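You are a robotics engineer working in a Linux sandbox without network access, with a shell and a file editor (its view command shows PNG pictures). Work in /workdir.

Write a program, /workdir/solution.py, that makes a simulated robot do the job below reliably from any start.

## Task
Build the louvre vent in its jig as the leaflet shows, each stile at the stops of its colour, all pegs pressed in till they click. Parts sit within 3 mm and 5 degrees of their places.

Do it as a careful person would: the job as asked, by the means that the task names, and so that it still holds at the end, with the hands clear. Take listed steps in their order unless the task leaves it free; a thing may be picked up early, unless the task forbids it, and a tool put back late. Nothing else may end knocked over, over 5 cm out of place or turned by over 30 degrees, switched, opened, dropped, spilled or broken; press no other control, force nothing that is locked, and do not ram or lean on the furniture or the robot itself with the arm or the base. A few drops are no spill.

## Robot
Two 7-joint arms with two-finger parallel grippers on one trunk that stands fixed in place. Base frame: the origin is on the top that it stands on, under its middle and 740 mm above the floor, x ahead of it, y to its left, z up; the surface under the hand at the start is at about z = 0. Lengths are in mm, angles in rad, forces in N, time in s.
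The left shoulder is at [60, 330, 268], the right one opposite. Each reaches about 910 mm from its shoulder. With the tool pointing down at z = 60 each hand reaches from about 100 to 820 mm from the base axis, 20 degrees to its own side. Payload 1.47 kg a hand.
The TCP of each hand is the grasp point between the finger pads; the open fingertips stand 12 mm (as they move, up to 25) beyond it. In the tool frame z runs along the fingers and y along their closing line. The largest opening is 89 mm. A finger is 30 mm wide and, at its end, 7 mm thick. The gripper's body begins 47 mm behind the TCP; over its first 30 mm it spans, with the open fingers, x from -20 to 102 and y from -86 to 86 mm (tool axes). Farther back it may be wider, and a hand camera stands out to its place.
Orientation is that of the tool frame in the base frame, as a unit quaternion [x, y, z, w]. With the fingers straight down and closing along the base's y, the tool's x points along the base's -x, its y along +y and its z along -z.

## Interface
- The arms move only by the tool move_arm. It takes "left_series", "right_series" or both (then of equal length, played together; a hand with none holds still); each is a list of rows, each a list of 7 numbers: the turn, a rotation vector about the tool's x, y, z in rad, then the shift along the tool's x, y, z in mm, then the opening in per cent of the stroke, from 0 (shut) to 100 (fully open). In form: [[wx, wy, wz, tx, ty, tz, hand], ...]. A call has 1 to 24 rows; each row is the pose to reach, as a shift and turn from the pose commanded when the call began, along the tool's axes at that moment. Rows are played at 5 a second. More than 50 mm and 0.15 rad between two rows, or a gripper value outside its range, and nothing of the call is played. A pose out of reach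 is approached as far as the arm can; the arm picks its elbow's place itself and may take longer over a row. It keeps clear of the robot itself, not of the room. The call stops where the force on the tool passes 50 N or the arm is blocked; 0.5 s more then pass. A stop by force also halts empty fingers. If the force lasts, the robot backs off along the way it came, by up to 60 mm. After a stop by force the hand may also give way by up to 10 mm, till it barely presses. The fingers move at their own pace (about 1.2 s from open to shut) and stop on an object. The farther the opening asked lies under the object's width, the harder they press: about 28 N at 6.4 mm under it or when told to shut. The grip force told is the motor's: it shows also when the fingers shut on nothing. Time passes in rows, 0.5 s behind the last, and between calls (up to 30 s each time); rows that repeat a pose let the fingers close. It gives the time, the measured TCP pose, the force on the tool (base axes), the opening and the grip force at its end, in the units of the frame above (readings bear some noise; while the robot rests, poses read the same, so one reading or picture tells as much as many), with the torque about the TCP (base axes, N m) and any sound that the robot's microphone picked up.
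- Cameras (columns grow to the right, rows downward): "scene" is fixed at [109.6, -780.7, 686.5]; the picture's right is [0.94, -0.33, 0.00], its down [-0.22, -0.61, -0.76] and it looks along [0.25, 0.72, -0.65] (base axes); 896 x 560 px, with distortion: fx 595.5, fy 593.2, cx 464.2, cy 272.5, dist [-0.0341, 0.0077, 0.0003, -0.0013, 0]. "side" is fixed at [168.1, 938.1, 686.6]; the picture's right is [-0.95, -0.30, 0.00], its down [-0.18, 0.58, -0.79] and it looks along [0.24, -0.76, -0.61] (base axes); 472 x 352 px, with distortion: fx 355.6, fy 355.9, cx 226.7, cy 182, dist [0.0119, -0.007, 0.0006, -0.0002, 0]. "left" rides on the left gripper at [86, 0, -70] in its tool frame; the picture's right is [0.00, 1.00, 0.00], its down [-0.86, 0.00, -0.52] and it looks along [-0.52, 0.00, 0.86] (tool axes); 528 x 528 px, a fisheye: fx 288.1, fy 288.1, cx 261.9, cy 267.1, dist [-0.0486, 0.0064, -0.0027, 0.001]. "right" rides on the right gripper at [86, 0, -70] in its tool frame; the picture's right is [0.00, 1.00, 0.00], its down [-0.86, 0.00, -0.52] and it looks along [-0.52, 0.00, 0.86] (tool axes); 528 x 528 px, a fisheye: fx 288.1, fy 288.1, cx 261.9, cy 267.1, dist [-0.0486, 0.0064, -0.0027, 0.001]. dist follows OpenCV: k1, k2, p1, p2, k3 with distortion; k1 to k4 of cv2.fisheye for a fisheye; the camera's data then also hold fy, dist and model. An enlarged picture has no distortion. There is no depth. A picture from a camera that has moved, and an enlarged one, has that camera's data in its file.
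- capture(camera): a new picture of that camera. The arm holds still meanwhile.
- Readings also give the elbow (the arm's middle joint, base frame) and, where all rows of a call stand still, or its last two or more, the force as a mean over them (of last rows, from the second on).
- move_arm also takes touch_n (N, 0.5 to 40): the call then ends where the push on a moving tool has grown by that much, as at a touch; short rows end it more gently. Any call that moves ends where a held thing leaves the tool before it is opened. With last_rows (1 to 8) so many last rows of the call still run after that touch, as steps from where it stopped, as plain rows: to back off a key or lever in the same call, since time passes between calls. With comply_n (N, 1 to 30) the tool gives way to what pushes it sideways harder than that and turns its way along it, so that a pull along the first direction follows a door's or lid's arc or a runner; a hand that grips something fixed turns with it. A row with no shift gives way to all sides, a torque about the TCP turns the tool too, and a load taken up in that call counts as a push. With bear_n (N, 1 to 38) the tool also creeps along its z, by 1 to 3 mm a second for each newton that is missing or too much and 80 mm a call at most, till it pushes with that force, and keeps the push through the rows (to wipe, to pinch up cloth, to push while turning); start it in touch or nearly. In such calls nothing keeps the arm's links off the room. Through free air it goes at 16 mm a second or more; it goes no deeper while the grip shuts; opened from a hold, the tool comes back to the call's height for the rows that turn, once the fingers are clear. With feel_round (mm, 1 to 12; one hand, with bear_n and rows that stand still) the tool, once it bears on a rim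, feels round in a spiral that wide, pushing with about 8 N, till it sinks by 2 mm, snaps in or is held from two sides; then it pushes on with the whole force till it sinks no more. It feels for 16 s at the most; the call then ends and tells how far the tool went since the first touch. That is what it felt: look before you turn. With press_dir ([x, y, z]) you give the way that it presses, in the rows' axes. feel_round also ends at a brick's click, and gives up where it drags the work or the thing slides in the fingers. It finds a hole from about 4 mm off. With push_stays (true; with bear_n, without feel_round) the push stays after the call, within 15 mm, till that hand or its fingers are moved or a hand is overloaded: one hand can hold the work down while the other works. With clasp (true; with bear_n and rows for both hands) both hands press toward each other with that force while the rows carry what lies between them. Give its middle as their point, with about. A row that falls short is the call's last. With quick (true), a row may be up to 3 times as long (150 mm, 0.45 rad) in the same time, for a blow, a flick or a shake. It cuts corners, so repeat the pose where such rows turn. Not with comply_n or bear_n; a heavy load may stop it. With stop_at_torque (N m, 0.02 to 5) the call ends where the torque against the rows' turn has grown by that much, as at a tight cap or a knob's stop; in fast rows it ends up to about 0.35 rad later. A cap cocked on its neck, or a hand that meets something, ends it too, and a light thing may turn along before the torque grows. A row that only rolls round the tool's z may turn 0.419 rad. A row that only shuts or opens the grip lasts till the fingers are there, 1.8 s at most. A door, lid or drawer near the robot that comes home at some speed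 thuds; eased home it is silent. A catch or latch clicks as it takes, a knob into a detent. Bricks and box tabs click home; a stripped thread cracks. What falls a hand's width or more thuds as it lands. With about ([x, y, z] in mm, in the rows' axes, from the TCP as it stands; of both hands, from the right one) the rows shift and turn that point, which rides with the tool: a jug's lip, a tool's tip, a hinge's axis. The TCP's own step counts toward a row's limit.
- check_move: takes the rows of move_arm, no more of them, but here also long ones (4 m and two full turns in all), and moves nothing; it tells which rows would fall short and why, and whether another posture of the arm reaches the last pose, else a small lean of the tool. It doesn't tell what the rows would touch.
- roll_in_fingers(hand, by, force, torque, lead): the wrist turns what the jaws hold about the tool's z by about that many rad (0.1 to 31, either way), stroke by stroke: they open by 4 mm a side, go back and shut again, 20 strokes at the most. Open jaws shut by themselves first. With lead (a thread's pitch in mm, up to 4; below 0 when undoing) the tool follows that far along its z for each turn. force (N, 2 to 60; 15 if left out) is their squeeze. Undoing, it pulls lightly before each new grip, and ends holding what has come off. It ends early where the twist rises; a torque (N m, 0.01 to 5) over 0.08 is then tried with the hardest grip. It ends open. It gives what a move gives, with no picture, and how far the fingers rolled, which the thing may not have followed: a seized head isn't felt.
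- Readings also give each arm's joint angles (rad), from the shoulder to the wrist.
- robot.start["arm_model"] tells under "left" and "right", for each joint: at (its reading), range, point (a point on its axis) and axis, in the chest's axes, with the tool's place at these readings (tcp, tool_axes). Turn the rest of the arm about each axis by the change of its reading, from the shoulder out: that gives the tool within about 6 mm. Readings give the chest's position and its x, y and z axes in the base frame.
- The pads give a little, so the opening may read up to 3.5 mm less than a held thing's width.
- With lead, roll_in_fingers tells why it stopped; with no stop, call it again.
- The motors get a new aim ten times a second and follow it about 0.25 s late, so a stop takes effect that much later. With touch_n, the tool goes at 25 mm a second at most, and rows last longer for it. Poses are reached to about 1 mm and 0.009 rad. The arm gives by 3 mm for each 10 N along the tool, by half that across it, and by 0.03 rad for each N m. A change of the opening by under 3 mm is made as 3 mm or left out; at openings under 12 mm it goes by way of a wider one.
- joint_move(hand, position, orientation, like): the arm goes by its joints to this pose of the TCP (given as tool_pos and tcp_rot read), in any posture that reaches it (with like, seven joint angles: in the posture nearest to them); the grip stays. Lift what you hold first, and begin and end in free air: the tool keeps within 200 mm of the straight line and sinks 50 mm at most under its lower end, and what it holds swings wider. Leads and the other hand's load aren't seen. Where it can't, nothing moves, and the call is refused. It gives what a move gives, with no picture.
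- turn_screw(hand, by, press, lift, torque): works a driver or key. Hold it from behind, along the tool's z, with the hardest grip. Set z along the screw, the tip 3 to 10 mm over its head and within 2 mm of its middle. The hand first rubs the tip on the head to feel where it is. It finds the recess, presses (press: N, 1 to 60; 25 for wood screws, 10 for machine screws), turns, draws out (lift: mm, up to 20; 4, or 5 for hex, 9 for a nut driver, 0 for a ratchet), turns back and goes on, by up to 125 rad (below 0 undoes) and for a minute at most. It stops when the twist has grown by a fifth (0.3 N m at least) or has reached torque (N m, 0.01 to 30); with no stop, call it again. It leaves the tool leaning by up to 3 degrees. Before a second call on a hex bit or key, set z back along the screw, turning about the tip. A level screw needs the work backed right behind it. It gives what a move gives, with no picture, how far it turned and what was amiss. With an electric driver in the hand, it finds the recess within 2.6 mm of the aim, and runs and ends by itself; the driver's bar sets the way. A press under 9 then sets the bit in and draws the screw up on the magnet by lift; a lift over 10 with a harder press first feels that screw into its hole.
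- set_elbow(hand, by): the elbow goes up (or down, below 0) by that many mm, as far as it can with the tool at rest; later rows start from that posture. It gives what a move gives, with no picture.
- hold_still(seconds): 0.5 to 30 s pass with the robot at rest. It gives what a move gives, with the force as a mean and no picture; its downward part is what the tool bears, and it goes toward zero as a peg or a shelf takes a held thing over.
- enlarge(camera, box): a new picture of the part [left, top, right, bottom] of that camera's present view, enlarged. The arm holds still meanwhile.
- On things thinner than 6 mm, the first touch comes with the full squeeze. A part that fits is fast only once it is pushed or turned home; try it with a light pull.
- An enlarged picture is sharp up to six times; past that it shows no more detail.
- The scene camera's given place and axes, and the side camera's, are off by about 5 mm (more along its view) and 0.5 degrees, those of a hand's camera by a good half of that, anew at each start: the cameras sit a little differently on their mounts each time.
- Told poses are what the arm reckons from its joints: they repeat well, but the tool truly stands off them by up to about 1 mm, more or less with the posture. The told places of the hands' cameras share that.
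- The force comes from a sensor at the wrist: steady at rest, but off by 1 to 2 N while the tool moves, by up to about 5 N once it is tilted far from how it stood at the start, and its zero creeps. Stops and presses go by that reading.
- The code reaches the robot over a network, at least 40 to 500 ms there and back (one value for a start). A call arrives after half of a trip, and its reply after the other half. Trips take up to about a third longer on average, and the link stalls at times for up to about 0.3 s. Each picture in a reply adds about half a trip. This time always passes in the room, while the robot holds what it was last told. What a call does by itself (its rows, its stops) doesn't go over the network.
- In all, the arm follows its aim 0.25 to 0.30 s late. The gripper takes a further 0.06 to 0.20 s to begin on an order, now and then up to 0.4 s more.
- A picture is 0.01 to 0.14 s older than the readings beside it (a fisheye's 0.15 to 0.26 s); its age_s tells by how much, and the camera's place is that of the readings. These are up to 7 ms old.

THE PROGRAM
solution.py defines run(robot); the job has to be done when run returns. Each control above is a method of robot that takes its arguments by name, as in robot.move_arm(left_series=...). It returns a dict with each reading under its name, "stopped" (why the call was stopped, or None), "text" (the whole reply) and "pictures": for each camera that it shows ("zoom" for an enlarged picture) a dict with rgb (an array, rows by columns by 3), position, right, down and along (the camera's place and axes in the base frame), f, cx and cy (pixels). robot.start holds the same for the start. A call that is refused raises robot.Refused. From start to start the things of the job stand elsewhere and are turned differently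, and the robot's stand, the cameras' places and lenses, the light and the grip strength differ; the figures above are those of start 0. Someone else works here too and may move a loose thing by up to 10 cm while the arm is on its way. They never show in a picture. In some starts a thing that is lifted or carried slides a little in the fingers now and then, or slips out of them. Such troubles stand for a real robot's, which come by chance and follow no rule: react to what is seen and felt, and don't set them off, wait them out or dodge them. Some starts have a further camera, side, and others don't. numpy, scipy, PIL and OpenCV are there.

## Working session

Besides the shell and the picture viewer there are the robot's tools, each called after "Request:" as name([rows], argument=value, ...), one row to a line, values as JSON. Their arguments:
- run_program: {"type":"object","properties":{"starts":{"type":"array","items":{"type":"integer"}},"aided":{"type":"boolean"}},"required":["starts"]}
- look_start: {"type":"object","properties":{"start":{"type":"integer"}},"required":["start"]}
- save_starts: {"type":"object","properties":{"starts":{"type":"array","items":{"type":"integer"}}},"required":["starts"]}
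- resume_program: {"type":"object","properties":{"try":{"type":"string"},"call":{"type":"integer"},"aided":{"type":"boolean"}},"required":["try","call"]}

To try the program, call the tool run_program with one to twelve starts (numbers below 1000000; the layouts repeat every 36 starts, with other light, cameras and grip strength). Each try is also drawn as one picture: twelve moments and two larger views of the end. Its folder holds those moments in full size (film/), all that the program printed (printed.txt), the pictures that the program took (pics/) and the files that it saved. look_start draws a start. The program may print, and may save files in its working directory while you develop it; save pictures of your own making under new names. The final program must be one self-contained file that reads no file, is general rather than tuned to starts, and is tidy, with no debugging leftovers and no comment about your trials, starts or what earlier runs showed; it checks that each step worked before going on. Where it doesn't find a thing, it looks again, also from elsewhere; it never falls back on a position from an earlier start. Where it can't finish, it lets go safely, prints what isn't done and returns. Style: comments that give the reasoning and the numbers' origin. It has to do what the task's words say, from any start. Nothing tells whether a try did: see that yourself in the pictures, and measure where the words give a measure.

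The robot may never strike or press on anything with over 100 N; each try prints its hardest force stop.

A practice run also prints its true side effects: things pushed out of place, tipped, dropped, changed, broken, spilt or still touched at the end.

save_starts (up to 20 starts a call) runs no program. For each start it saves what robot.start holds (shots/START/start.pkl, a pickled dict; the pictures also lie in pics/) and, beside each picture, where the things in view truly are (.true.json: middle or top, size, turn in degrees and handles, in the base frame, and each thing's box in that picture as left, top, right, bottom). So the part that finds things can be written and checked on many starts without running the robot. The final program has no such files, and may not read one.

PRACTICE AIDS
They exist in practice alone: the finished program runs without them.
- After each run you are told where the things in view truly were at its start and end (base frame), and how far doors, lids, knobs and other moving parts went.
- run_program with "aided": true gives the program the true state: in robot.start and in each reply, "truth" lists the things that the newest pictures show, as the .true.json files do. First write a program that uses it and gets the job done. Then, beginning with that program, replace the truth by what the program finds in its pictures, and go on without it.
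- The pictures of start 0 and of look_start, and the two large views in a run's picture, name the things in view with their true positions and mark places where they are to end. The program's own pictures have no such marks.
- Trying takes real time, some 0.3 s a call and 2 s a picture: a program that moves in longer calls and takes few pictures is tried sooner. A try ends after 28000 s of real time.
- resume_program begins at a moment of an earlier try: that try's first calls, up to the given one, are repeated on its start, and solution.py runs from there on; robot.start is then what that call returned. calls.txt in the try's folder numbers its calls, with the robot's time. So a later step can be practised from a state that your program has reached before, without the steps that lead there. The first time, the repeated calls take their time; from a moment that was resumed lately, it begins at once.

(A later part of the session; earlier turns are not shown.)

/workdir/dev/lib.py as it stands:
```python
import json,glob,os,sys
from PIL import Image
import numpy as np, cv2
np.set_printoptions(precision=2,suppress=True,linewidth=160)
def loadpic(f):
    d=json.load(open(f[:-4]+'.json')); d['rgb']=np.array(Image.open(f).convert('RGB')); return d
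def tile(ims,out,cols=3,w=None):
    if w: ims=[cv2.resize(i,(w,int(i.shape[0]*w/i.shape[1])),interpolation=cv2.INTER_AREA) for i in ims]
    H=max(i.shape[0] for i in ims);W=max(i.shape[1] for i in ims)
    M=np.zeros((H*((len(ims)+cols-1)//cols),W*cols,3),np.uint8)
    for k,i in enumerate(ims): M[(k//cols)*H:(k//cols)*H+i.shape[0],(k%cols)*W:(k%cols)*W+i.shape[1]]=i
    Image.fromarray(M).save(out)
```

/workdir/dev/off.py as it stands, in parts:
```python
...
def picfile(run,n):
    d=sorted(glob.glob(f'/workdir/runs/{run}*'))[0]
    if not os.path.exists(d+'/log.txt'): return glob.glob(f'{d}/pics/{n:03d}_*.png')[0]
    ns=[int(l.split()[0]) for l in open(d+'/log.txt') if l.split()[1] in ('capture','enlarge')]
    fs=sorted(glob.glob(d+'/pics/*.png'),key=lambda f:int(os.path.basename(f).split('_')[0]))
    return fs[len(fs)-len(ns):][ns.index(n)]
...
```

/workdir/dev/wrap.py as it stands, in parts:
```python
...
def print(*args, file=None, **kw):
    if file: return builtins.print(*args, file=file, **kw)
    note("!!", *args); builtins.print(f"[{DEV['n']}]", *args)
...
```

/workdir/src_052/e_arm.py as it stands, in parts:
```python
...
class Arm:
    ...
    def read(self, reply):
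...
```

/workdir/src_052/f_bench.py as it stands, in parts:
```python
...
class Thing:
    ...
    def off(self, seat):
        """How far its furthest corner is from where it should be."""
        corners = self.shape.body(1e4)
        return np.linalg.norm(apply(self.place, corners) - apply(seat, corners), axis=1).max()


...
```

Request:
run_program(starts=[92,93,94,95,96,97,98,99,100,101,102,103], aided=true)

```text
start 92: the program ran to its end; ended at 2508 s after 1646 calls; force stops 0; side effects: none; picture: runs/053_start92/film.png
truly, at the start (base frame, mm): red-marked stile middle [392.0, -592.0, 20.0], turned -1.0 degrees; lapped rail middle [339.0, -723.0, 20.0], turned -89.0 degrees; cover bead middle [319.0, 32.0, 6.0], turned -18.0 degrees; blue-marked stile middle [281.0, -663.0, 20.0], turned 3.0 degrees; lapped rail middle [196.0, -814.0, 20.0], turned 77.0 degrees; cover bead middle [390.0, 123.0, 6.0], turned 178.0 degrees; louvre slat middle [201.0, -77.0, 30.0], turned 102.0 degrees; louvre slat middle [214.0, -104.0, 30.0], turned 102.0 degrees; louvre slat middle [227.0, -131.0, 30.0], turned 102.0 degrees; louvre slat middle [240.0, -158.0, 30.0], turned 102.0 degrees; louvre slat middle [253.0, -185.0, 30.0], turned 102.0 degrees; corner peg middle [413.0, -59.0, 35.0], turned -80.0 degrees; button peg middle [634.0, 17.0, 6.0], turned 117.0 degrees; corner peg middle [419.0, -93.0, 35.0], turned -80.0 degrees; button peg middle [464.0, 21.0, 6.0], turned 82.0 degrees; corner peg middle [424.0, -126.0, 35.0], turned -80.0 degrees
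truly, at the end (base frame, mm): red-marked stile middle [274.0, -385.0, 32.0], turned -90.0 degrees; lapped rail middle [365.0, -502.0, 32.0], turned -90.0 degrees; cover bead middle [275.0, -386.0, 58.0], turned -90.0 degrees; blue-marked stile middle [456.0, -385.0, 32.0], turned -90.0 degrees; lapped rail middle [364.0, -268.0, 32.0], turned 90.0 degrees; cover bead middle [456.0, -384.0, 58.0], turned 90.0 degrees; louvre slat middle [364.0, -457.0, 33.0], turned 90.0 degrees; louvre slat middle [364.0, -421.0, 33.0], turned 90.0 degrees; louvre slat middle [366.0, -385.0, 33.0], turned 90.0 degrees; louvre slat middle [365.0, -349.0, 33.0], turned 90.0 degrees; louvre slat middle [365.0, -313.0, 33.0], turned 90.0 degrees; corner peg middle [456.0, -268.0, 43.0], turned -120.0 degrees; button peg middle [634.0, 17.0, 6.0], turned 117.0 degrees; corner peg middle [273.0, -268.0, 43.0], turned -91.0 degrees; button peg middle [464.0, 21.0, 6.0], turned 82.0 degrees; corner peg middle [456.0, -502.0, 43.0], turned 127.0 degrees
[193] slat 2: the slat is not where it was seen
[596] button peg: the button peg is not in the fingers as it was
[602] button peg: the button peg slipped out of the fingers
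[665] button peg: the button peg is not where it was seen
[811] button peg: the button peg is not where it was seen
[936] button peg: the button peg is not where it was seen
[1091] button peg: the button peg is not where it was seen
[1216] button peg: the button peg is not where it was seen
[1363] button peg: the button peg is not where it was seen
[1509] button peg: the button peg is not where it was seen
[1644] button peg: the button peg is not where it was seen
[1644] Traceback (most recent call last):
  File "solution.py", line 2666, in run
    (job.attempt(name, step) if hasattr(job, 'attempt') else step())
     ~~~~~~~~~~~^^^^^^^^^^^^
  File "solution.py", line 2485, in attempt
    raise Stuck("it failed ten times")
<run_path>.Stuck: it failed ten times

[1646] end 23 button peg 3239s cpu 1011s

start 93: the program ran to its end; ended at 1121 s after 812 calls; force stops 0; side effects: none; picture: runs/053_start93/film.png
truly, at the start (base frame, mm): red-marked stile middle [355.0, -149.0, 20.0], turned -2.0 degrees; lapped rail middle [420.0, -289.0, 20.0], turned 100.0 degrees; cover bead middle [294.0, 465.0, 6.0], turned 0.0 degrees; blue-marked stile middle [325.0, -206.0, 20.0], turned 0.0 degrees; lapped rail middle [446.0, -379.0, 20.0], turned 79.0 degrees; cover bead middle [189.0, 564.0, 6.0], turned 2.0 degrees; louvre slat middle [262.0, 388.0, 30.0], turned 67.0 degrees; louvre slat middle [258.0, 359.0, 30.0], turned 67.0 degrees; louvre slat middle [253.0, 329.0, 30.0], turned 67.0 degrees; louvre slat middle [248.0, 300.0, 30.0], turned 67.0 degrees; louvre slat middle [244.0, 270.0, 30.0], turned 67.0 degrees; corner peg middle [399.0, 386.0, 35.0], turned -94.0 degrees; button peg middle [452.0, 408.0, 6.0], turned 127.0 degrees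; corner peg middle [397.0, 352.0, 35.0], turned -94.0 degrees; button peg middle [603.0, 318.0, 6.0], turned -53.0 degrees; corner peg middle [394.0, 318.0, 35.0], turned -94.0 degrees
truly, at the end (base frame, mm): red-marked stile middle [224.0, 66.0, 32.0], turned -90.0 degrees; lapped rail middle [315.0, -51.0, 32.0], turned 90.0 degrees; cover bead middle [224.0, 66.0, 58.0], turned -90.0 degrees; blue-marked stile middle [406.0, 66.0, 32.0], turned -90.0 degrees; lapped rail middle [314.0, 183.0, 32.0], turned 90.0 degrees; cover bead middle [406.0, 65.0, 58.0], turned -90.0 degrees; louvre slat middle [315.0, -7.0, 33.0], turned 90.0 degrees; louvre slat middle [314.0, 29.0, 33.0], turned 90.0 degrees; louvre slat middle [314.0, 65.0, 33.0], turned 90.0 degrees; louvre slat middle [315.0, 101.0, 33.0], turned 90.0 degrees; louvre slat middle [315.0, 137.0, 33.0], turned 90.0 degrees; corner peg middle [405.0, 183.0, 43.0], turned -119.0 degrees; button peg middle [406.0, 12.0, 57.0], turned -137.0 degrees; corner peg middle [224.0, 183.0, 43.0], turned -148.0 degrees; button peg middle [406.0, 120.0, 57.0], turned -79.0 degrees; corner peg middle [406.0, -51.0, 43.0], turned -151.0 degrees
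[569] cover bead: the cover bead slipped out of the fingers
[812] end 30 button peg 1470s cpu 113s

start 94: the program ran to its end; ended at 1117 s after 838 calls; force stops 1, the hardest at 50 N; side effects: none; picture: runs/053_start94/film.png
truly, at the start (base frame, mm): red-marked stile middle [347.0, -194.0, 20.0], turned 1.0 degrees; lapped rail middle [374.0, -320.0, 20.0], turned -90.0 degrees; cover bead middle [353.0, 403.0, 6.0], turned -1.0 degrees; blue-marked stile middle [371.0, -262.0, 20.0], turned -4.0 degrees; lapped rail middle [383.0, -372.0, 20.0], turned -87.0 degrees; cover bead middle [242.0, 522.0, 6.0], turned -19.0 degrees; louvre slat middle [294.0, 335.0, 30.0], turned 92.0 degrees; louvre slat middle [303.0, 307.0, 30.0], turned 92.0 degrees; louvre slat middle [311.0, 278.0, 30.0], turned 92.0 degrees; louvre slat middle [320.0, 249.0, 30.0], turned 92.0 degrees; louvre slat middle [328.0, 220.0, 30.0], turned 92.0 degrees; corner peg middle [470.0, 340.0, 35.0], turned -95.0 degrees; button peg middle [531.0, 382.0, 6.0], turned 108.0 degrees; corner peg middle [466.0, 306.0, 35.0], turned -95.0 degrees; button peg middle [644.0, 300.0, 6.0], turned -138.0 degrees; corner peg middle [463.0, 272.0, 35.0], turned -95.0 degrees
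truly, at the end (base frame, mm): red-marked stile middle [274.0, 15.0, 32.0], turned -90.0 degrees; lapped rail middle [364.0, -102.0, 32.0], turned -90.0 degrees; cover bead middle [274.0, 15.0, 58.0], turned -90.0 degrees; blue-marked stile middle [456.0, 16.0, 32.0], turned -90.0 degrees; lapped rail middle [364.0, 133.0, 32.0], turned -90.0 degrees; cover bead middle [455.0, 15.0, 58.0], turned -90.0 degrees; louvre slat middle [364.0, -57.0, 33.0], turned 90.0 degrees; louvre slat middle [364.0, -21.0, 33.0], turned 90.0 degrees; louvre slat middle [365.0, 15.0, 33.0], turned 90.0 degrees; louvre slat middle [365.0, 51.0, 33.0], turned 90.0 degrees; louvre slat middle [365.0, 87.0, 33.0], turned 90.0 degrees; corner peg middle [456.0, 133.0, 43.0], turned -120.0 degrees; button peg middle [455.0, -39.0, 57.0], turned 52.0 degrees; corner peg middle [274.0, 132.0, 43.0], turned -148.0 degrees; button peg middle [456.0, 70.0, 57.0], turned -112.0 degrees; corner peg middle [455.0, -102.0, 43.0], turned -150.0 degrees
[838] end 30 button peg 1512s cpu 111s

start 95: the program ran to its end; ended at 1271 s after 827 calls; force stops 0; side effects: none; picture: runs/053_start95/film.png
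truly, at the start (base frame, mm): red-marked stile middle [378.0, -152.0, 20.0], turned 179.0 degrees; lapped rail middle [484.0, -287.0, 20.0], turned -93.0 degrees; cover bead middle [396.0, 449.0, 6.0], turned -178.0 degrees; blue-marked stile middle [424.0, -217.0, 20.0], turned -2.0 degrees; lapped rail middle [347.0, -379.0, 20.0], turned 91.0 degrees; cover bead middle [351.0, 601.0, 6.0], turned -174.0 degrees; louvre slat middle [319.0, 379.0, 30.0], turned 73.0 degrees; louvre slat middle [318.0, 349.0, 30.0], turned 73.0 degrees; louvre slat middle [316.0, 319.0, 30.0], turned 73.0 degrees; louvre slat middle [315.0, 289.0, 30.0], turned 73.0 degrees; louvre slat middle [313.0, 259.0, 30.0], turned 73.0 degrees; corner peg middle [463.0, 391.0, 35.0], turned -89.0 degrees; button peg middle [559.0, 447.0, 6.0], turned -34.0 degrees; corner peg middle [464.0, 357.0, 35.0], turned -89.0 degrees; button peg middle [609.0, 411.0, 6.0], turned 150.0 degrees; corner peg middle [464.0, 323.0, 35.0], turned -89.0 degrees
truly, at the end (base frame, mm): red-marked stile middle [274.0, 65.0, 32.0], turned -90.0 degrees; lapped rail middle [365.0, -52.0, 32.0], turned -90.0 degrees; cover bead middle [274.0, 65.0, 58.0], turned 90.0 degrees; blue-marked stile middle [456.0, 65.0, 32.0], turned -90.0 degrees; lapped rail middle [365.0, 182.0, 32.0], turned 90.0 degrees; cover bead middle [456.0, 65.0, 58.0], turned 90.0 degrees; louvre slat middle [366.0, -7.0, 33.0], turned 90.0 degrees; louvre slat middle [365.0, 29.0, 33.0], turned 90.0 degrees; louvre slat middle [365.0, 65.0, 33.0], turned 90.0 degrees; louvre slat middle [365.0, 101.0, 33.0], turned 90.0 degrees; louvre slat middle [365.0, 137.0, 33.0], turned 90.0 degrees; corner peg middle [456.0, 182.0, 43.0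], turned -119.0 degrees; button peg middle [456.0, 12.0, 57.0], turned 71.0 degrees; corner peg middle [274.0, 182.0, 43.0], turned -121.0 degrees; button peg middle [456.0, 120.0, 57.0], turned -133.0 degrees; corner peg middle [456.0, -52.0, 43.0], turned -149.0 degrees
[827] end 30 button peg 1636s cpu 106s

start 96: the program ran to its end; ended at 1078 s after 813 calls; force stops 1, the hardest at 50 N; side effects: none; picture: runs/053_start96/film.png
truly, at the start (base frame, mm): red-marked stile middle [345.0, -184.0, 20.0], turned 1.0 degrees; lapped rail middle [269.0, -320.0, 20.0], turned 92.0 degrees; cover bead middle [314.0, 411.0, 6.0], turned -3.0 degrees; blue-marked stile middle [325.0, -253.0, 20.0], turned -5.0 degrees; lapped rail middle [495.0, -422.0, 20.0], turned 59.0 degrees; cover bead middle [388.0, 515.0, 6.0], turned -13.0 degrees; louvre slat middle [305.0, 323.0, 30.0], turned 74.0 degrees; louvre slat middle [304.0, 293.0, 30.0], turned 74.0 degrees; louvre slat middle [303.0, 263.0, 30.0], turned 74.0 degrees; louvre slat middle [302.0, 233.0, 30.0], turned 74.0 degrees; louvre slat middle [301.0, 203.0, 30.0], turned 74.0 degrees; corner peg middle [472.0, 331.0, 35.0], turned -90.0 degrees; button peg middle [575.0, 354.0, 6.0], turned 77.0 degrees; corner peg middle [472.0, 297.0, 35.0], turned -90.0 degrees; button peg middle [451.0, 390.0, 6.0], turned 100.0 degrees; corner peg middle [472.0, 263.0, 35.0], turned -90.0 degrees
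truly, at the end (base frame, mm): red-marked stile middle [274.0, 15.0, 32.0], turned -90.0 degrees; lapped rail middle [364.0, -102.0, 32.0], turned 90.0 degrees; cover bead middle [274.0, 15.0, 58.0], turned -90.0 degrees; blue-marked stile middle [456.0, 16.0, 32.0], turned -90.0 degrees; lapped rail middle [365.0, 133.0, 32.0], turned 90.0 degrees; cover bead middle [455.0, 16.0, 58.0], turned -90.0 degrees; louvre slat middle [365.0, -57.0, 33.0], turned 90.0 degrees; louvre slat middle [364.0, -21.0, 33.0], turned 90.0 degrees; louvre slat middle [365.0, 15.0, 33.0], turned 90.0 degrees; louvre slat middle [365.0, 51.0, 33.0], turned 90.0 degrees; louvre slat middle [365.0, 87.0, 33.0], turned 90.0 degrees; corner peg middle [456.0, 133.0, 43.0], turned -120.0 degrees; button peg middle [456.0, 69.0, 57.0], turned -118.0 degrees; corner peg middle [274.0, 132.0, 43.0], turned -147.0 degrees; button peg middle [455.0, -38.0, 57.0], turned 49.0 degrees; corner peg middle [455.0, -101.0, 43.0], turned -150.0 degrees
[124] red stile: the red stile did not come between the fingers
[813] end 30 button peg 1446s cpu 136s

start 97: the program ran to its end; ended at 1619 s after 1036 calls; force stops 0; side effects: none; picture: runs/053_start97/film.png
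truly, at the start (base frame, mm): red-marked stile middle [265.0, -128.0, 20.0], turned 3.0 degrees; lapped rail middle [301.0, -317.0, 20.0], turned -102.0 degrees; cover bead middle [271.0, 478.0, 6.0], turned 12.0 degrees; blue-marked stile middle [308.0, -200.0, 20.0], turned -2.0 degrees; lapped rail middle [323.0, -422.0, 20.0], turned -76.0 degrees; cover bead middle [234.0, 616.0, 6.0], turned -179.0 degrees; louvre slat middle [301.0, 393.0, 30.0], turned 59.0 degrees; louvre slat middle [292.0, 364.0, 30.0], turned 59.0 degrees; louvre slat middle [283.0, 336.0, 30.0], turned 59.0 degrees; louvre slat middle [275.0, 307.0, 30.0], turned 59.0 degrees; louvre slat middle [266.0, 278.0, 30.0], turned 59.0 degrees; corner peg middle [425.0, 390.0, 35.0], turned -91.0 degrees; button peg middle [434.0, 522.0, 6.0], turned 69.0 degrees; corner peg middle [425.0, 356.0, 35.0], turned -91.0 degrees; button peg middle [527.0, 451.0, 6.0], turned -80.0 degrees; corner peg middle [424.0, 322.0, 35.0], turned -91.0 degrees
truly, at the end (base frame, mm): red-marked stile middle [224.0, 65.0, 32.0], turned -90.0 degrees; lapped rail middle [315.0, -52.0, 32.0], turned -90.0 degrees; cover bead middle [224.0, 65.0, 58.0], turned -90.0 degrees; blue-marked stile middle [406.0, 65.0, 32.0], turned -90.0 degrees; lapped rail middle [315.0, 182.0, 32.0], turned -90.0 degrees; cover bead middle [405.0, 65.0, 58.0], turned 89.0 degrees; louvre slat middle [314.0, -7.0, 33.0], turned 90.0 degrees; louvre slat middle [316.0, 29.0, 33.0], turned 90.0 degrees; louvre slat middle [316.0, 65.0, 33.0], turned 90.0 degrees; louvre slat middle [314.0, 101.0, 33.0], turned 90.0 degrees; louvre slat middle [314.0, 137.0, 33.0], turned 90.0 degrees; corner peg middle [406.0, 182.0, 43.0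], turned -120.0 degrees; button peg middle [471.0, 70.0, 7.0], turned -118.0 degrees; corner peg middle [224.0, 182.0, 43.0], turned -121.0 degrees; button peg middle [406.0, 119.0, 57.0], turned -78.0 degrees; corner peg middle [406.0, -52.0, 43.0], turned -149.0 degrees
[235] slat 2: the slat slipped out of the fingers
[821] button peg: the button peg slipped out of the fingers
[839] button peg: the button peg had to be drawn into the open
[856] button peg: the button peg had to be drawn into the open
[873] button peg: the button peg had to be drawn into the open
[889] button peg: the button peg did not come between the fingers
[908] button peg: the button peg was not gripped
[943] button peg: the button peg did not come between the fingers
[973] button peg: the button peg did not come between the fingers
[1004] button peg: the button peg did not come between the fingers
[1032] button peg: the button peg did not come between the fingers
[1032] Traceback (most recent call last):
  File "solution.py", line 2666, in run
    (job.attempt(name, step) if hasattr(job, 'attempt') else step())
     ~~~~~~~~~~~^^^^^^^^^^^^
  File "solution.py", line 2485, in attempt
    raise Stuck("it failed ten times")
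<run_path>.Stuck: it failed ten times

[1036] end 29 button peg 2018s cpu 309s

start 98: the program ran to its end; ended at 910 s after 714 calls; force stops 0; side effects: none; picture: runs/053_start98/film.png
truly, at the start (base frame, mm): red-marked stile middle [354.0, -580.0, 20.0], turned 2.0 degrees; lapped rail middle [355.0, -721.0, 20.0], turned -90.0 degrees; cover bead middle [303.0, 40.0, 6.0], turned 1.0 degrees; blue-marked stile middle [362.0, -662.0, 20.0], turned 1.0 degrees; lapped rail middle [299.0, -829.0, 20.0], turned 96.0 degrees; cover bead middle [527.0, 126.0, 6.0], turned 155.0 degrees; louvre slat middle [235.0, -47.0, 30.0], turned 67.0 degrees; louvre slat middle [231.0, -77.0, 30.0], turned 67.0 degrees; louvre slat middle [226.0, -107.0, 30.0], turned 67.0 degrees; louvre slat middle [221.0, -136.0, 30.0], turned 67.0 degrees; louvre slat middle [216.0, -166.0, 30.0], turned 67.0 degrees; corner peg middle [435.0, -66.0, 35.0], turned -109.0 degrees; button peg middle [561.0, 14.0, 6.0], turned -17.0 degrees; corner peg middle [424.0, -98.0, 35.0], turned -109.0 degrees; button peg middle [657.0, -112.0, 6.0], turned -10.0 degrees; corner peg middle [413.0, -130.0, 35.0], turned -109.0 degrees
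truly, at the end (base frame, mm): red-marked stile middle [274.0, -385.0, 32.0], turned -90.0 degrees; lapped rail middle [364.0, -502.0, 32.0], turned -90.0 degrees; cover bead middle [274.0, -386.0, 58.0], turned -90.0 degrees; blue-marked stile middle [456.0, -386.0, 32.0], turned -90.0 degrees; lapped rail middle [365.0, -268.0, 32.0], turned 90.0 degrees; cover bead middle [456.0, -386.0, 58.0], turned 90.0 degrees; louvre slat middle [365.0, -458.0, 33.0], turned 90.0 degrees; louvre slat middle [364.0, -422.0, 33.0], turned 90.0 degrees; louvre slat middle [364.0, -386.0, 33.0], turned 90.0 degrees; louvre slat middle [365.0, -350.0, 33.0], turned 90.0 degrees; louvre slat middle [364.0, -314.0, 33.0], turned 90.0 degrees; corner peg middle [456.0, -269.0, 43.0], turned -149.0 degrees; button peg middle [455.0, -440.0, 57.0], turned -48.0 degrees; corner peg middle [274.0, -268.0, 43.0], turned -149.0 degrees; button peg middle [456.0, -332.0, 57.0], turned -42.0 degrees; corner peg middle [455.0, -503.0, 43.0], turned -179.0 degrees
[714] end 30 button peg 1270s cpu 93s

start 99: the program ran to its end; ended at 1802 s after 1649 calls; force stops 1, the hardest at 50 N; side effects: none; picture: runs/053_start99/film.png
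truly, at the start (base frame, mm): red-marked stile middle [260.0, -551.0, 20.0], turned 3.0 degrees; lapped rail middle [396.0, -666.0, 20.0], turned -96.0 degrees; cover bead middle [319.0, 49.0, 6.0], turned 0.0 degrees; blue-marked stile middle [325.0, -606.0, 20.0], turned 0.0 degrees; lapped rail middle [222.0, -759.0, 20.0], turned 83.0 degrees; cover bead middle [392.0, 166.0, 6.0], turned 21.0 degrees; louvre slat middle [180.0, -28.0, 30.0], turned 92.0 degrees; louvre slat middle [188.0, -57.0, 30.0], turned 92.0 degrees; louvre slat middle [196.0, -86.0, 30.0], turned 92.0 degrees; louvre slat middle [204.0, -115.0, 30.0], turned 92.0 degrees; louvre slat middle [212.0, -144.0, 30.0], turned 92.0 degrees; corner peg middle [385.0, -42.0, 35.0], turned -87.0 degrees; button peg middle [577.0, 1.0, 6.0], turned 62.0 degrees; corner peg middle [387.0, -76.0, 35.0], turned -87.0 degrees; button peg middle [502.0, 43.0, 6.0], turned 98.0 degrees; corner peg middle [388.0, -110.0, 35.0], turned -87.0 degrees
truly, at the end (base frame, mm): red-marked stile middle [224.0, -336.0, 32.0], turned -90.0 degrees; lapped rail middle [315.0, -452.0, 32.0], turned -90.0 degrees; cover bead middle [224.0, -336.0, 58.0], turned -90.0 degrees; blue-marked stile middle [406.0, -335.0, 32.0], turned -90.0 degrees; lapped rail middle [315.0, -218.0, 32.0], turned 90.0 degrees; cover bead middle [407.0, -335.0, 58.0], turned -89.0 degrees; louvre slat middle [315.0, -408.0, 33.0], turned -90.0 degrees; louvre slat middle [314.0, -372.0, 33.0], turned 90.0 degrees; louvre slat middle [314.0, -336.0, 33.0], turned 90.0 degrees; louvre slat middle [314.0, -300.0, 33.0], turned 90.0 degrees; louvre slat middle [316.0, -264.0, 33.0], turned 90.0 degrees; corner peg middle [406.0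, -218.0, 43.0], turned -120.0 degrees; button peg middle [406.0, -281.0, 57.0], turned -11.0 degrees; corner peg middle [224.0, -219.0, 43.0], turned -121.0 degrees; button peg middle [223.0, -390.0, 57.0], turned -89.0 degrees; corner peg middle [406.0, -452.0, 43.0], turned 180.0 degrees
[323] slat 5: the slat slipped out of the fingers
[680] button peg: the button peg slipped out of the fingers
[702] button peg: the button peg did not come between the fingers
[727] button peg: the button peg did not come between the fingers
[753] button peg: the button peg did not come between the fingers
[779] button peg: the button peg did not come between the fingers
[808] button peg: the button peg was not gripped
[859] button peg: the button peg did not come between the fingers
[891] button peg: the button peg slipped out of the fingers
[914] button peg: the button peg did not come between the fingers
[1074] button peg: no hand can bring the button peg to its place
[1134] button peg: no hand can bring the button peg to its place
[1201] button peg: no hand can bring the button peg to its place
[1261] button peg: no hand can bring the button peg to its place
[1329] button peg: no hand can bring the button peg to its place
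[1389] button peg: no hand can bring the button peg to its place
[1457] button peg: no hand can bring the button peg to its place
[1517] button peg: no hand can bring the button peg to its place
[1585] button peg: no hand can bring the button peg to its place
[1645] button peg: no hand can bring the button peg to its place
[1645] Traceback (most recent call last):
  File "solution.py", line 2666, in run
    (job.attempt(name, step) if hasattr(job, 'attempt') else step())
     ~~~~~~~~~~~^^^^^^^^^^^^
  File "solution.py", line 2485, in attempt
    raise Stuck("it failed ten times")
<run_path>.Stuck: it failed ten times

[1649] end 29 button peg 2511s cpu 375s

start 100: the program ran to its end; ended at 1125 s after 814 calls; force stops 0; side effects: none; picture: runs/053_start100/film.png
truly, at the start (base frame, mm): red-marked stile middle [239.0, -190.0, 20.0], turned 5.0 degrees; lapped rail middle [328.0, -328.0, 20.0], turned -88.0 degrees; cover bead middle [274.0, 396.0, 6.0], turned 1.0 degrees; blue-marked stile middle [288.0, -261.0, 20.0], turned 1.0 degrees; lapped rail middle [239.0, -423.0, 20.0], turned 116.0 degrees; cover bead middle [168.0, 529.0, 6.0], turned -165.0 degrees; louvre slat middle [247.0, 329.0, 30.0], turned 70.0 degrees; louvre slat middle [244.0, 299.0, 30.0], turned 70.0 degrees; louvre slat middle [241.0, 269.0, 30.0], turned 70.0 degrees; louvre slat middle [238.0, 239.0, 30.0], turned 70.0 degrees; louvre slat middle [235.0, 209.0, 30.0], turned 70.0 degrees; corner peg middle [428.0, 330.0, 35.0], turned -88.0 degrees; button peg middle [543.0, 369.0, 6.0], turned -76.0 degrees; corner peg middle [429.0, 296.0, 35.0], turned -88.0 degrees; button peg middle [365.0, 315.0, 6.0], turned 38.0 degrees; corner peg middle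 [430.0, 262.0, 35.0], turned -88.0 degrees
truly, at the end (base frame, mm): red-marked stile middle [224.0, 15.0, 32.0], turned -90.0 degrees; lapped rail middle [314.0, -102.0, 32.0], turned -90.0 degrees; cover bead middle [224.0, 15.0, 58.0], turned -90.0 degrees; blue-marked stile middle [406.0, 16.0, 32.0], turned -90.0 degrees; lapped rail middle [315.0, 133.0, 32.0], turned 90.0 degrees; cover bead middle [406.0, 16.0, 58.0], turned 90.0 degrees; louvre slat middle [315.0, -57.0, 33.0], turned 90.0 degrees; louvre slat middle [315.0, -21.0, 33.0], turned 90.0 degrees; louvre slat middle [315.0, 15.0, 33.0], turned 90.0 degrees; louvre slat middle [315.0, 51.0, 33.0], turned 90.0 degrees; louvre slat middle [315.0, 87.0, 33.0], turned 90.0 degrees; corner peg middle [406.0, 133.0, 43.0], turned -120.0 degrees; button peg middle [406.0, -38.0, 57.0], turned -140.0 degrees; corner peg middle [224.0, 132.0, 43.0], turned -149.0 degrees; button peg middle [224.0, 69.0, 57.0], turned -72.0 degrees; corner peg middle [405.0, -101.0, 43.0], turned -150.0 degrees
[814] end 30 button peg 1470s cpu 99s

start 101: the program ran to its end; ended at 1354 s after 799 calls; force stops 1, the hardest at 50 N; side effects: none; picture: runs/053_start101/film.png
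truly, at the start (base frame, mm): red-marked stile middle [345.0, -199.0, 20.0], turned -1.0 degrees; lapped rail middle [294.0, -326.0, 20.0], turned -85.0 degrees; cover bead middle [270.0, 407.0, 6.0], turned 176.0 degrees; blue-marked stile middle [329.0, -258.0, 20.0], turned -2.0 degrees; lapped rail middle [272.0, -431.0, 20.0], turned -63.0 degrees; cover bead middle [171.0, 522.0, 6.0], turned 42.0 degrees; louvre slat middle [273.0, 349.0, 30.0], turned 77.0 degrees; louvre slat middle [274.0, 319.0, 30.0], turned 77.0 degrees; louvre slat middle [274.0, 289.0, 30.0], turned 77.0 degrees; louvre slat middle [275.0, 259.0, 30.0], turned 77.0 degrees; louvre slat middle [276.0, 229.0, 30.0], turned 77.0 degrees; corner peg middle [422.0, 331.0, 35.0], turned -90.0 degrees; button peg middle [440.0, 376.0, 6.0], turned -124.0 degrees; corner peg middle [422.0, 297.0, 35.0], turned -90.0 degrees; button peg middle [384.0, 302.0, 6.0], turned 90.0 degrees; corner peg middle [422.0, 263.0, 35.0], turned -90.0 degrees
truly, at the end (base frame, mm): red-marked stile middle [224.0, 16.0, 32.0], turned -90.0 degrees; lapped rail middle [315.0, -102.0, 32.0], turned -90.0 degrees; cover bead middle [224.0, 15.0, 58.0], turned 90.0 degrees; blue-marked stile middle [406.0, 15.0, 32.0], turned -90.0 degrees; lapped rail middle [315.0, 132.0, 32.0], turned 90.0 degrees; cover bead middle [407.0, 15.0, 58.0], turned -90.0 degrees; louvre slat middle [316.0, -57.0, 33.0], turned 90.0 degrees; louvre slat middle [316.0, -21.0, 33.0], turned 90.0 degrees; louvre slat middle [315.0, 15.0, 33.0], turned 90.0 degrees; louvre slat middle [315.0, 51.0, 33.0], turned 90.0 degrees; louvre slat middle [315.0, 87.0, 33.0], turned 90.0 degrees; corner peg middle [406.0, 132.0, 43.0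], turned -120.0 degrees; button peg middle [406.0, -39.0, 57.0], turned 135.0 degrees; corner peg middle [224.0, 133.0, 43.0], turned -147.0 degrees; button peg middle [224.0, -38.0, 57.0], turned 45.0 degrees; corner peg middle [406.0, -102.0, 43.0], turned -151.0 degrees
[799] end 30 button peg 1645s cpu 108s

start 102: the program ran to its end; ended at 1374 s after 916 calls; force stops 0; side effects: none; picture: runs/053_start102/film.png
truly, at the start (base frame, mm): red-marked stile middle [403.0, -178.0, 20.0], turned 6.0 degrees; lapped rail middle [493.0, -333.0, 20.0], turned 93.0 degrees; cover bead middle [332.0, 408.0, 6.0], turned 5.0 degrees; blue-marked stile middle [278.0, -265.0, 20.0], turned -5.0 degrees; lapped rail middle [216.0, -409.0, 20.0], turned -161.0 degrees; cover bead middle [417.0, 551.0, 6.0], turned -19.0 degrees; louvre slat middle [279.0, 338.0, 30.0], turned 82.0 degrees; louvre slat middle [282.0, 308.0, 30.0], turned 82.0 degrees; louvre slat middle [285.0, 278.0, 30.0], turned 82.0 degrees; louvre slat middle [288.0, 248.0, 30.0], turned 82.0 degrees; louvre slat middle [292.0, 218.0, 30.0], turned 82.0 degrees; corner peg middle [472.0, 331.0, 35.0], turned -90.0 degrees; button peg middle [604.0, 314.0, 6.0], turned 157.0 degrees; corner peg middle [472.0, 297.0, 35.0], turned -90.0 degrees; button peg middle [578.0, 375.0, 6.0], turned 35.0 degrees; corner peg middle [472.0, 263.0, 35.0], turned -90.0 degrees
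truly, at the end (base frame, mm): red-marked stile middle [274.0, 16.0, 32.0], turned -90.0 degrees; lapped rail middle [365.0, -102.0, 32.0], turned 90.0 degrees; cover bead middle [274.0, 15.0, 58.0], turned -90.0 degrees; blue-marked stile middle [456.0, 15.0, 32.0], turned -90.0 degrees; lapped rail middle [364.0, 132.0, 32.0], turned 90.0 degrees; cover bead middle [456.0, 15.0, 58.0], turned -90.0 degrees; louvre slat middle [365.0, -57.0, 33.0], turned 90.0 degrees; louvre slat middle [365.0, -21.0, 33.0], turned 90.0 degrees; louvre slat middle [364.0, 15.0, 33.0], turned 90.0 degrees; louvre slat middle [365.0, 51.0, 33.0], turned 90.0 degrees; louvre slat middle [365.0, 87.0, 33.0], turned 90.0 degrees; corner peg middle [455.0, 132.0, 43.0], turned -120.0 degrees; button peg middle [456.0, 69.0, 57.0], turned -113.0 degrees; corner peg middle [273.0, 132.0, 43.0], turned -150.0 degrees; button peg middle [456.0, -39.0, 57.0], turned -165.0 degrees; corner peg middle [456.0, -102.0, 43.0], turned -101.0 degrees
[311] slat 4: the slat slipped out of the fingers
[517] corner peg: the corner peg slipped out of the fingers
[916] end 30 button peg 1766s cpu 152s

start 103: the program ran to its end; ended at 1157 s after 847 calls; force stops 0; side effects: none; picture: runs/053_start103/film.png
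truly, at the start (base frame, mm): red-marked stile middle [303.0, -190.0, 20.0], turned -173.0 degrees; lapped rail middle [355.0, -321.0, 20.0], turned -90.0 degrees; cover bead middle [507.0, 425.0, 6.0], turned -174.0 degrees; blue-marked stile middle [366.0, -267.0, 20.0], turned 0.0 degrees; lapped rail middle [382.0, -441.0, 20.0], turned 136.0 degrees; cover bead middle [289.0, 486.0, 6.0], turned -172.0 degrees; louvre slat middle [300.0, 351.0, 30.0], turned 79.0 degrees; louvre slat middle [301.0, 321.0, 30.0], turned 79.0 degrees; louvre slat middle [303.0, 291.0, 30.0], turned 79.0 degrees; louvre slat middle [304.0, 261.0, 30.0], turned 79.0 degrees; louvre slat middle [306.0, 231.0, 30.0], turned 79.0 degrees; corner peg middle [468.0, 348.0, 35.0], turned -91.0 degrees; button peg middle [633.0, 359.0, 6.0], turned 117.0 degrees; corner peg middle [467.0, 314.0, 35.0], turned -91.0 degrees; button peg middle [593.0, 259.0, 6.0], turned -177.0 degrees; corner peg middle [467.0, 280.0, 35.0], turned -91.0 degrees
truly, at the end (base frame, mm): red-marked stile middle [274.0, 16.0, 32.0], turned -90.0 degrees; lapped rail middle [365.0, -102.0, 32.0], turned -90.0 degrees; cover bead middle [457.0, 15.0, 58.0], turned 90.0 degrees; blue-marked stile middle [456.0, 15.0, 32.0], turned -90.0 degrees; lapped rail middle [365.0, 132.0, 32.0], turned 90.0 degrees; cover bead middle [274.0, 15.0, 58.0], turned 90.0 degrees; louvre slat middle [366.0, -57.0, 33.0], turned 90.0 degrees; louvre slat middle [364.0, -21.0, 33.0], turned 90.0 degrees; louvre slat middle [364.0, 15.0, 33.0], turned 90.0 degrees; louvre slat middle [366.0, 51.0, 33.0], turned 90.0 degrees; louvre slat middle [365.0, 87.0, 33.0], turned 90.0 degrees; corner peg middle [456.0, 132.0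, 43.0], turned -121.0 degrees; button peg middle [456.0, -39.0, 57.0], turned -163.0 degrees; corner peg middle [274.0, 133.0, 43.0], turned -149.0 degrees; button peg middle [274.0, -38.0, 57.0], turned 34.0 degrees; corner peg middle [456.0, -102.0, 43.0], turned -152.0 degrees
[847] end 30 button peg 1563s cpu 116s
```

```bash
cd /workdir; n(){ awk -F'[][]' -v a=$2 -v b=$3 '$2>=a && $2<=b' runs/$1/notes.txt | grep -v "cand " | cut -c1-150; }; n 053_start92 570 815 | grep -v "fallen button peg.* 0\.[0-3][0-9] [01]\.[0-9]* [TF]" | head -70; for k in 575 590 596 600 603 610 660 800; do awk -v k=$k '$1>=k' runs/053_start92/truth.txt | head -1 | grep -o "^[0-9]*\|('button peg', [^)]*)" | tr '\n' ' '; echo; done
```

```text
[570] held 0.76 <[-0.  -0.1 -0.2] [-2.   1.   0.2]>
[570]       true-est held [0.9 0.4 1.3]
[572] in <[ 0.2  0.1 -0.1] [-0.4  0.8  1.1]> [-0.1 -0.8  4.6]
[577]       true-est inspect [1.  1.5 0.1]
[577] inspect cover bead 0.71 <[-0.   0.2  0.2] [1.3 0.2 0.7]> 1.75
[577] ===== 23 button peg 1036s
[581] still cover bead 0.70 <[0. 0. 0.] [-0.2  1.2  0. ]> <[   0.    0. -180.] [0.2 1.1 0.7]>
[581]       true-est still [0.9 0.6 1.5]
[583] take <[ -0.1 141.2   0. ] [-19.3  -0.   44.9]> (np.float64(16.0), np.float64(26.0), np.float64(1.4555465399459746), 0)
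[588] confirm button peg right 0.66 <[-0.   0.1 -0. ] [-0.3  0.7  0.1]>
[590] confirm button peg right 0.64 <[0.1 0.4 0. ] [-1.2 -0.4  0.4]>
[596] held 0.29 <[-1.1  4.4  0. ] [-1.4 -0.3 -2.6]>
[596] !! button peg: the button peg is not in the fingers as it was
[602] !! button peg: the button peg slipped out of the fingers
[610] still cover bead 0.75 <[-0.   0.   0.1] [1.3 1.3 0. ]> <[0. 0. 0.] [-0.2  1.2  0. ]>
[610]       true-est still [0.2 1.9 0.5]
[616] close [-218.24 -228.56    5.85] 0.30
[617] close [-117.16   40.53    7.98] 0.71
[631] close [-222.31 -221.73    7.73] 0.31
[632] close [-222.82 -221.03    6.92] 0.35
[633] fallen button peg <[ 3.5 90.7 10.9] [-242.2 -222.7    6.7]> 0.40 1.00 True False
[634] fallen button peg <[-2.  67.8  7.6] [-230.8 -222.6   10. ]> 0.41 1.00 False True
[640] fallen button peg <[10.7 75.9 -8.9] [ -34.8 -133.9   12.2]> -0.00 0.95 True False
[646] fallen button peg <[ 0.3  0.9 -0. ] [-211.2 -220.5  -21.3]> 0.50 0.50 False False
[658] close [-220.74 -227.08    7.33] 0.53
[660] take <[  0.  123.7  -0. ] [-22.6   0.   39.5]> (np.float64(16.0), np.float64(26.0), np.float64(4.856657551915106), 0)
[665] confirm button peg right 0.14 <[-17.5 -11.4   1.3] [ 5.3 -8.1  1.8]>
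[665] !! button peg: the button peg is not where it was seen
[671] still cover bead 0.71 <[0.  0.  0.1] [-0.2  1.3  0. ]> <[-0.   0.   0.1] [1.3 1.3 0. ]>
[671]       true-est still [1.  0.5 1.2]
[678] close [-200.28 -222.41    6.21] 0.29
[679] close [-200.43 -222.41    6.52] 0.31
[680] close [-377.66   51.65    8.13] 0.32
[681] close [-200.14 -222.47    5.96] 0.30
[682] close [-378.55   49.84    6.41] 0.31
[690] fallen button peg <[ 3.4 -1.8 -0. ] [-90.8  53.2  48.1]> -0.05 0.50 True False
[696] fallen button peg <[ 6.9 -8.   0.1] [-207.2 -215.4  -12.9]> 0.44 0.50 False False
[708] close [-203.24 -212.21    5.91] 0.37
[709] close [-203.71 -212.45    6.68] 0.39
[710] close [-203.64 -212.41    6.79] 0.39
[711] close [-203.77 -212.5     6.67] 0.40
[712] fallen button peg <[104.1  37.1 -98.5] [-189.1 -198.5   10.4]> 0.42 1.00 True True
[714] fallen button peg <[-1.1 -0.7 -0.2] [-211.9 -220.6  -19.9]> 0.45 0.50 False False
[725] fallen button peg <[-13.4   2.4  -0.1] [-211.6 -220.3   -4.1]> 0.43 0.50 False False
[738] close [-200.34 -222.88    8.48] 0.41
[739] close [-424.46 -475.27    5.87] 0.35
[740] close [-200.5  -222.86    6.44] 0.43
[741] close [-200.35 -222.93    8.28] 0.40
[742] close [-424.63 -477.77    6.95] 0.40
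[743] close [-200.43 -223.23    8.53] 0.40
[744] close [-424.6  -477.58    7.15] 0.41
[745] fallen button peg <[-97.   29.  134.2] [-183.1 -231.    -1.2]> 0.48 1.00 False False
[746] fallen button peg <[-104.9   40.1  134.9] [-192.2 -226.6   16.2]> 0.47 1.00 False False
[759] close [-213.16 -209.58    7.14] 0.31
[760] close [-213.17 -209.89    6.26] 0.28
[761] close [-213.29 -209.35    5.96] 0.31
[762] close [-213.25 -209.4     6.46] 0.31
[767] fallen button peg <[ 4.5 -1.9  0.1] [-108.  -171.1    2.5]> -0.02 0.50 True False
[768] fallen button peg <[-2.1 -5.8 -0. ] [ -87.9 -183.    12.3]> -0.03 0.50 False False
[769] fallen button peg <[ 5.9 -1.5  0.1] [-91.4  56.   41.7]> -0.07 0.50 True False
[778] close [184.56 -11.5    7.66] 0.25
[779] close [189.24 -28.74   6.02] 0.29
[785] close [-215.3  -208.1     7.73] 0.50
[786] close [-215.31 -207.94    7.53] 0.49
[787] close [-276.52 -586.58    6.51] 0.47
[788] close [-282.29 -586.55    6.04] 0.35
[789] close [-215.25 -208.1     7.78] 0.49
[790] close [-215.21 -208.26    7.75] 0.49
[791] close [-110.96 -155.22    6.78] 0.33
[792] close [-164.63 -570.2     6.56] 0.23
575 ('button peg', [634.0, 17.0, 6.0]) ('button peg', [464.0, 21.0, 6.0]) 
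590 ('button peg', [634.0, 17.0, 6.0]) ('button peg', [464.0, 21.0, 6.0]) 
596 ('button peg', [634.0, 17.0, 6.0]) ('button peg', [464.0, 21.0, 6.0]) 
600 ('button peg', [634.0, 17.0, 6.0]) ('button peg', [464.0, 21.0, 6.0]) 
603 ('button peg', [634.0, 17.0, 6.0]) ('button peg', [464.0, 21.0, 6.0]) 
610 ('button peg', [634.0, 17.0, 6.0]) ('button peg', [464.0, 21.0, 6.0]) 
660 ('button peg', [634.0, 17.0, 6.0]) ('button peg', [464.0, 21.0, 6.0]) 
800 ('button peg', [634.0, 17.0, 6.0]) ('button peg', [464.0, 21.0, 6.0]) 
```

```bash
cd /workdir && ls runs/053_start92/o05[89]* runs/053_start92/o06[0-6]* | tr '\n' ' '; sed -n '591,603p' runs/053_start92/log.txt | cut -c1-230; cat > /tmp/q.py <<'EOF'
exec(open('/workdir/dev/off.py').read())
ims=[]
for f in sorted(glob.glob('/workdir/runs/053_start92/o05[89]*'))[1:4]: ims.append(np.array(Image.open(f)))
for n in (615,617,658): 
    try: ims.append(loadpic(picfile('053_start92',n))['rgb'])
    except Exception as e: print(n,e)
tile(ims,'/tmp/m.png',3,480)
EOF
python3 /tmp/q.py
```

```text
runs/053_start92/o0581_still.jpg runs/053_start92/o0588_take.jpg runs/053_start92/o0590_take.jpg runs/053_start92/o0596_held.jpg runs/053_start92/o0610_still.jpg runs/053_start92/o0616_close.jpg runs/053_start92/o0617_close.jpg runs/053_start92/o0631_close.jpg runs/053_start92/o0632_close.jpg runs/053_start92/o0658_close.jpg runs/053_start92/o0665_take.jpg 591 move_arm right {'right_series': 1} 1.5s 844.2 [ 517.6 -160.    28.8] [2.5 0.9 2.4] 16.3 [ 0.24  0.35  0.23  2.35 -1.77  0.56  2.41] None {'left_mean force': [0.32, -0.06, 0.2], 'right_mean force': [2.66, 0.73, 3.53]}
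592 move_arm right {'right_series': 3} 1.5s 845.6 [ 517.5 -159.7   63.5] [2.9 0.7 1.5] 16.3 [ 0.23  0.24  0.23  2.39 -1.65  0.53  2.28] None
593 check_move right {'right_series': 21} 1.3s every row is in reach
594 move_arm right {'right_series': 23} 6.4s 852.5 [ 236.9 -301.5  102. ] [-1.  -1.1 -0.6] 16.3 [-0.05 -0.29  0.2   2.73  0.07  1.26  0.12] None
595 move_arm right {'right_series': 6} 2.3s 854.6 [ 294.4 -332.2  116.3] [-1.5 -1.5 -0.6] 16.3 [-0.12 -0.01  0.12  2.44 -0.    1.41 -0.  ] None
596 enlarge None {'camera': 'right', 'box': [187, 226, 343, 382]} 1.2s
597 move_arm right {'right_series': 2} 1.7s 856.5 [ 294.  -332.5  166.5] [-1.2 -1.5 -0.9] 16.3 [-0.12 -0.11  0.11  2.38  0.01  1.57 -0.02] None
598 check_move right {'right_series': 3} 2.9s every row is in reach
599 check_move right {'right_series': 21} 1.8s every row is in reach
600 move_arm right {'right_series': 7} 2.2s 863.6 [ 252.5 -437.3  132.2] [-0.6 -0.4 -0.3] 16.3 [-0.31 -0.48 -0.18  2.74 -0.1   1.19 -0.53] None
601 move_arm right {'right_series': 5} 2.1s 865.5 [ 218.7 -524.3  113.2] [ 0.3 -0.1  0.3] 16.3 [-0.47 -0.52 -0.57  2.8  -0.12  0.97 -1.1 ] None
602 move_arm right {'right_series': 8} 2.0s 867.5 [ 233.6 -593.    59. ] [0.8 0.7 0.8] 0.0 [-0.03  0.01 -1.22  2.61  0.65  0.88 -2.1 ] stopped in row 6 (right hand): the held thing left the tool; the commanded pose is now the meas
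603 move_arm right {'right_series': 4} 1.2s 869.1 [ 219.5 -606.6   93.5] [1.1 0.9 0.8] 0.0 [-0.15 -0.19 -1.18  2.58  0.37  0.92 -1.9 ] None
```

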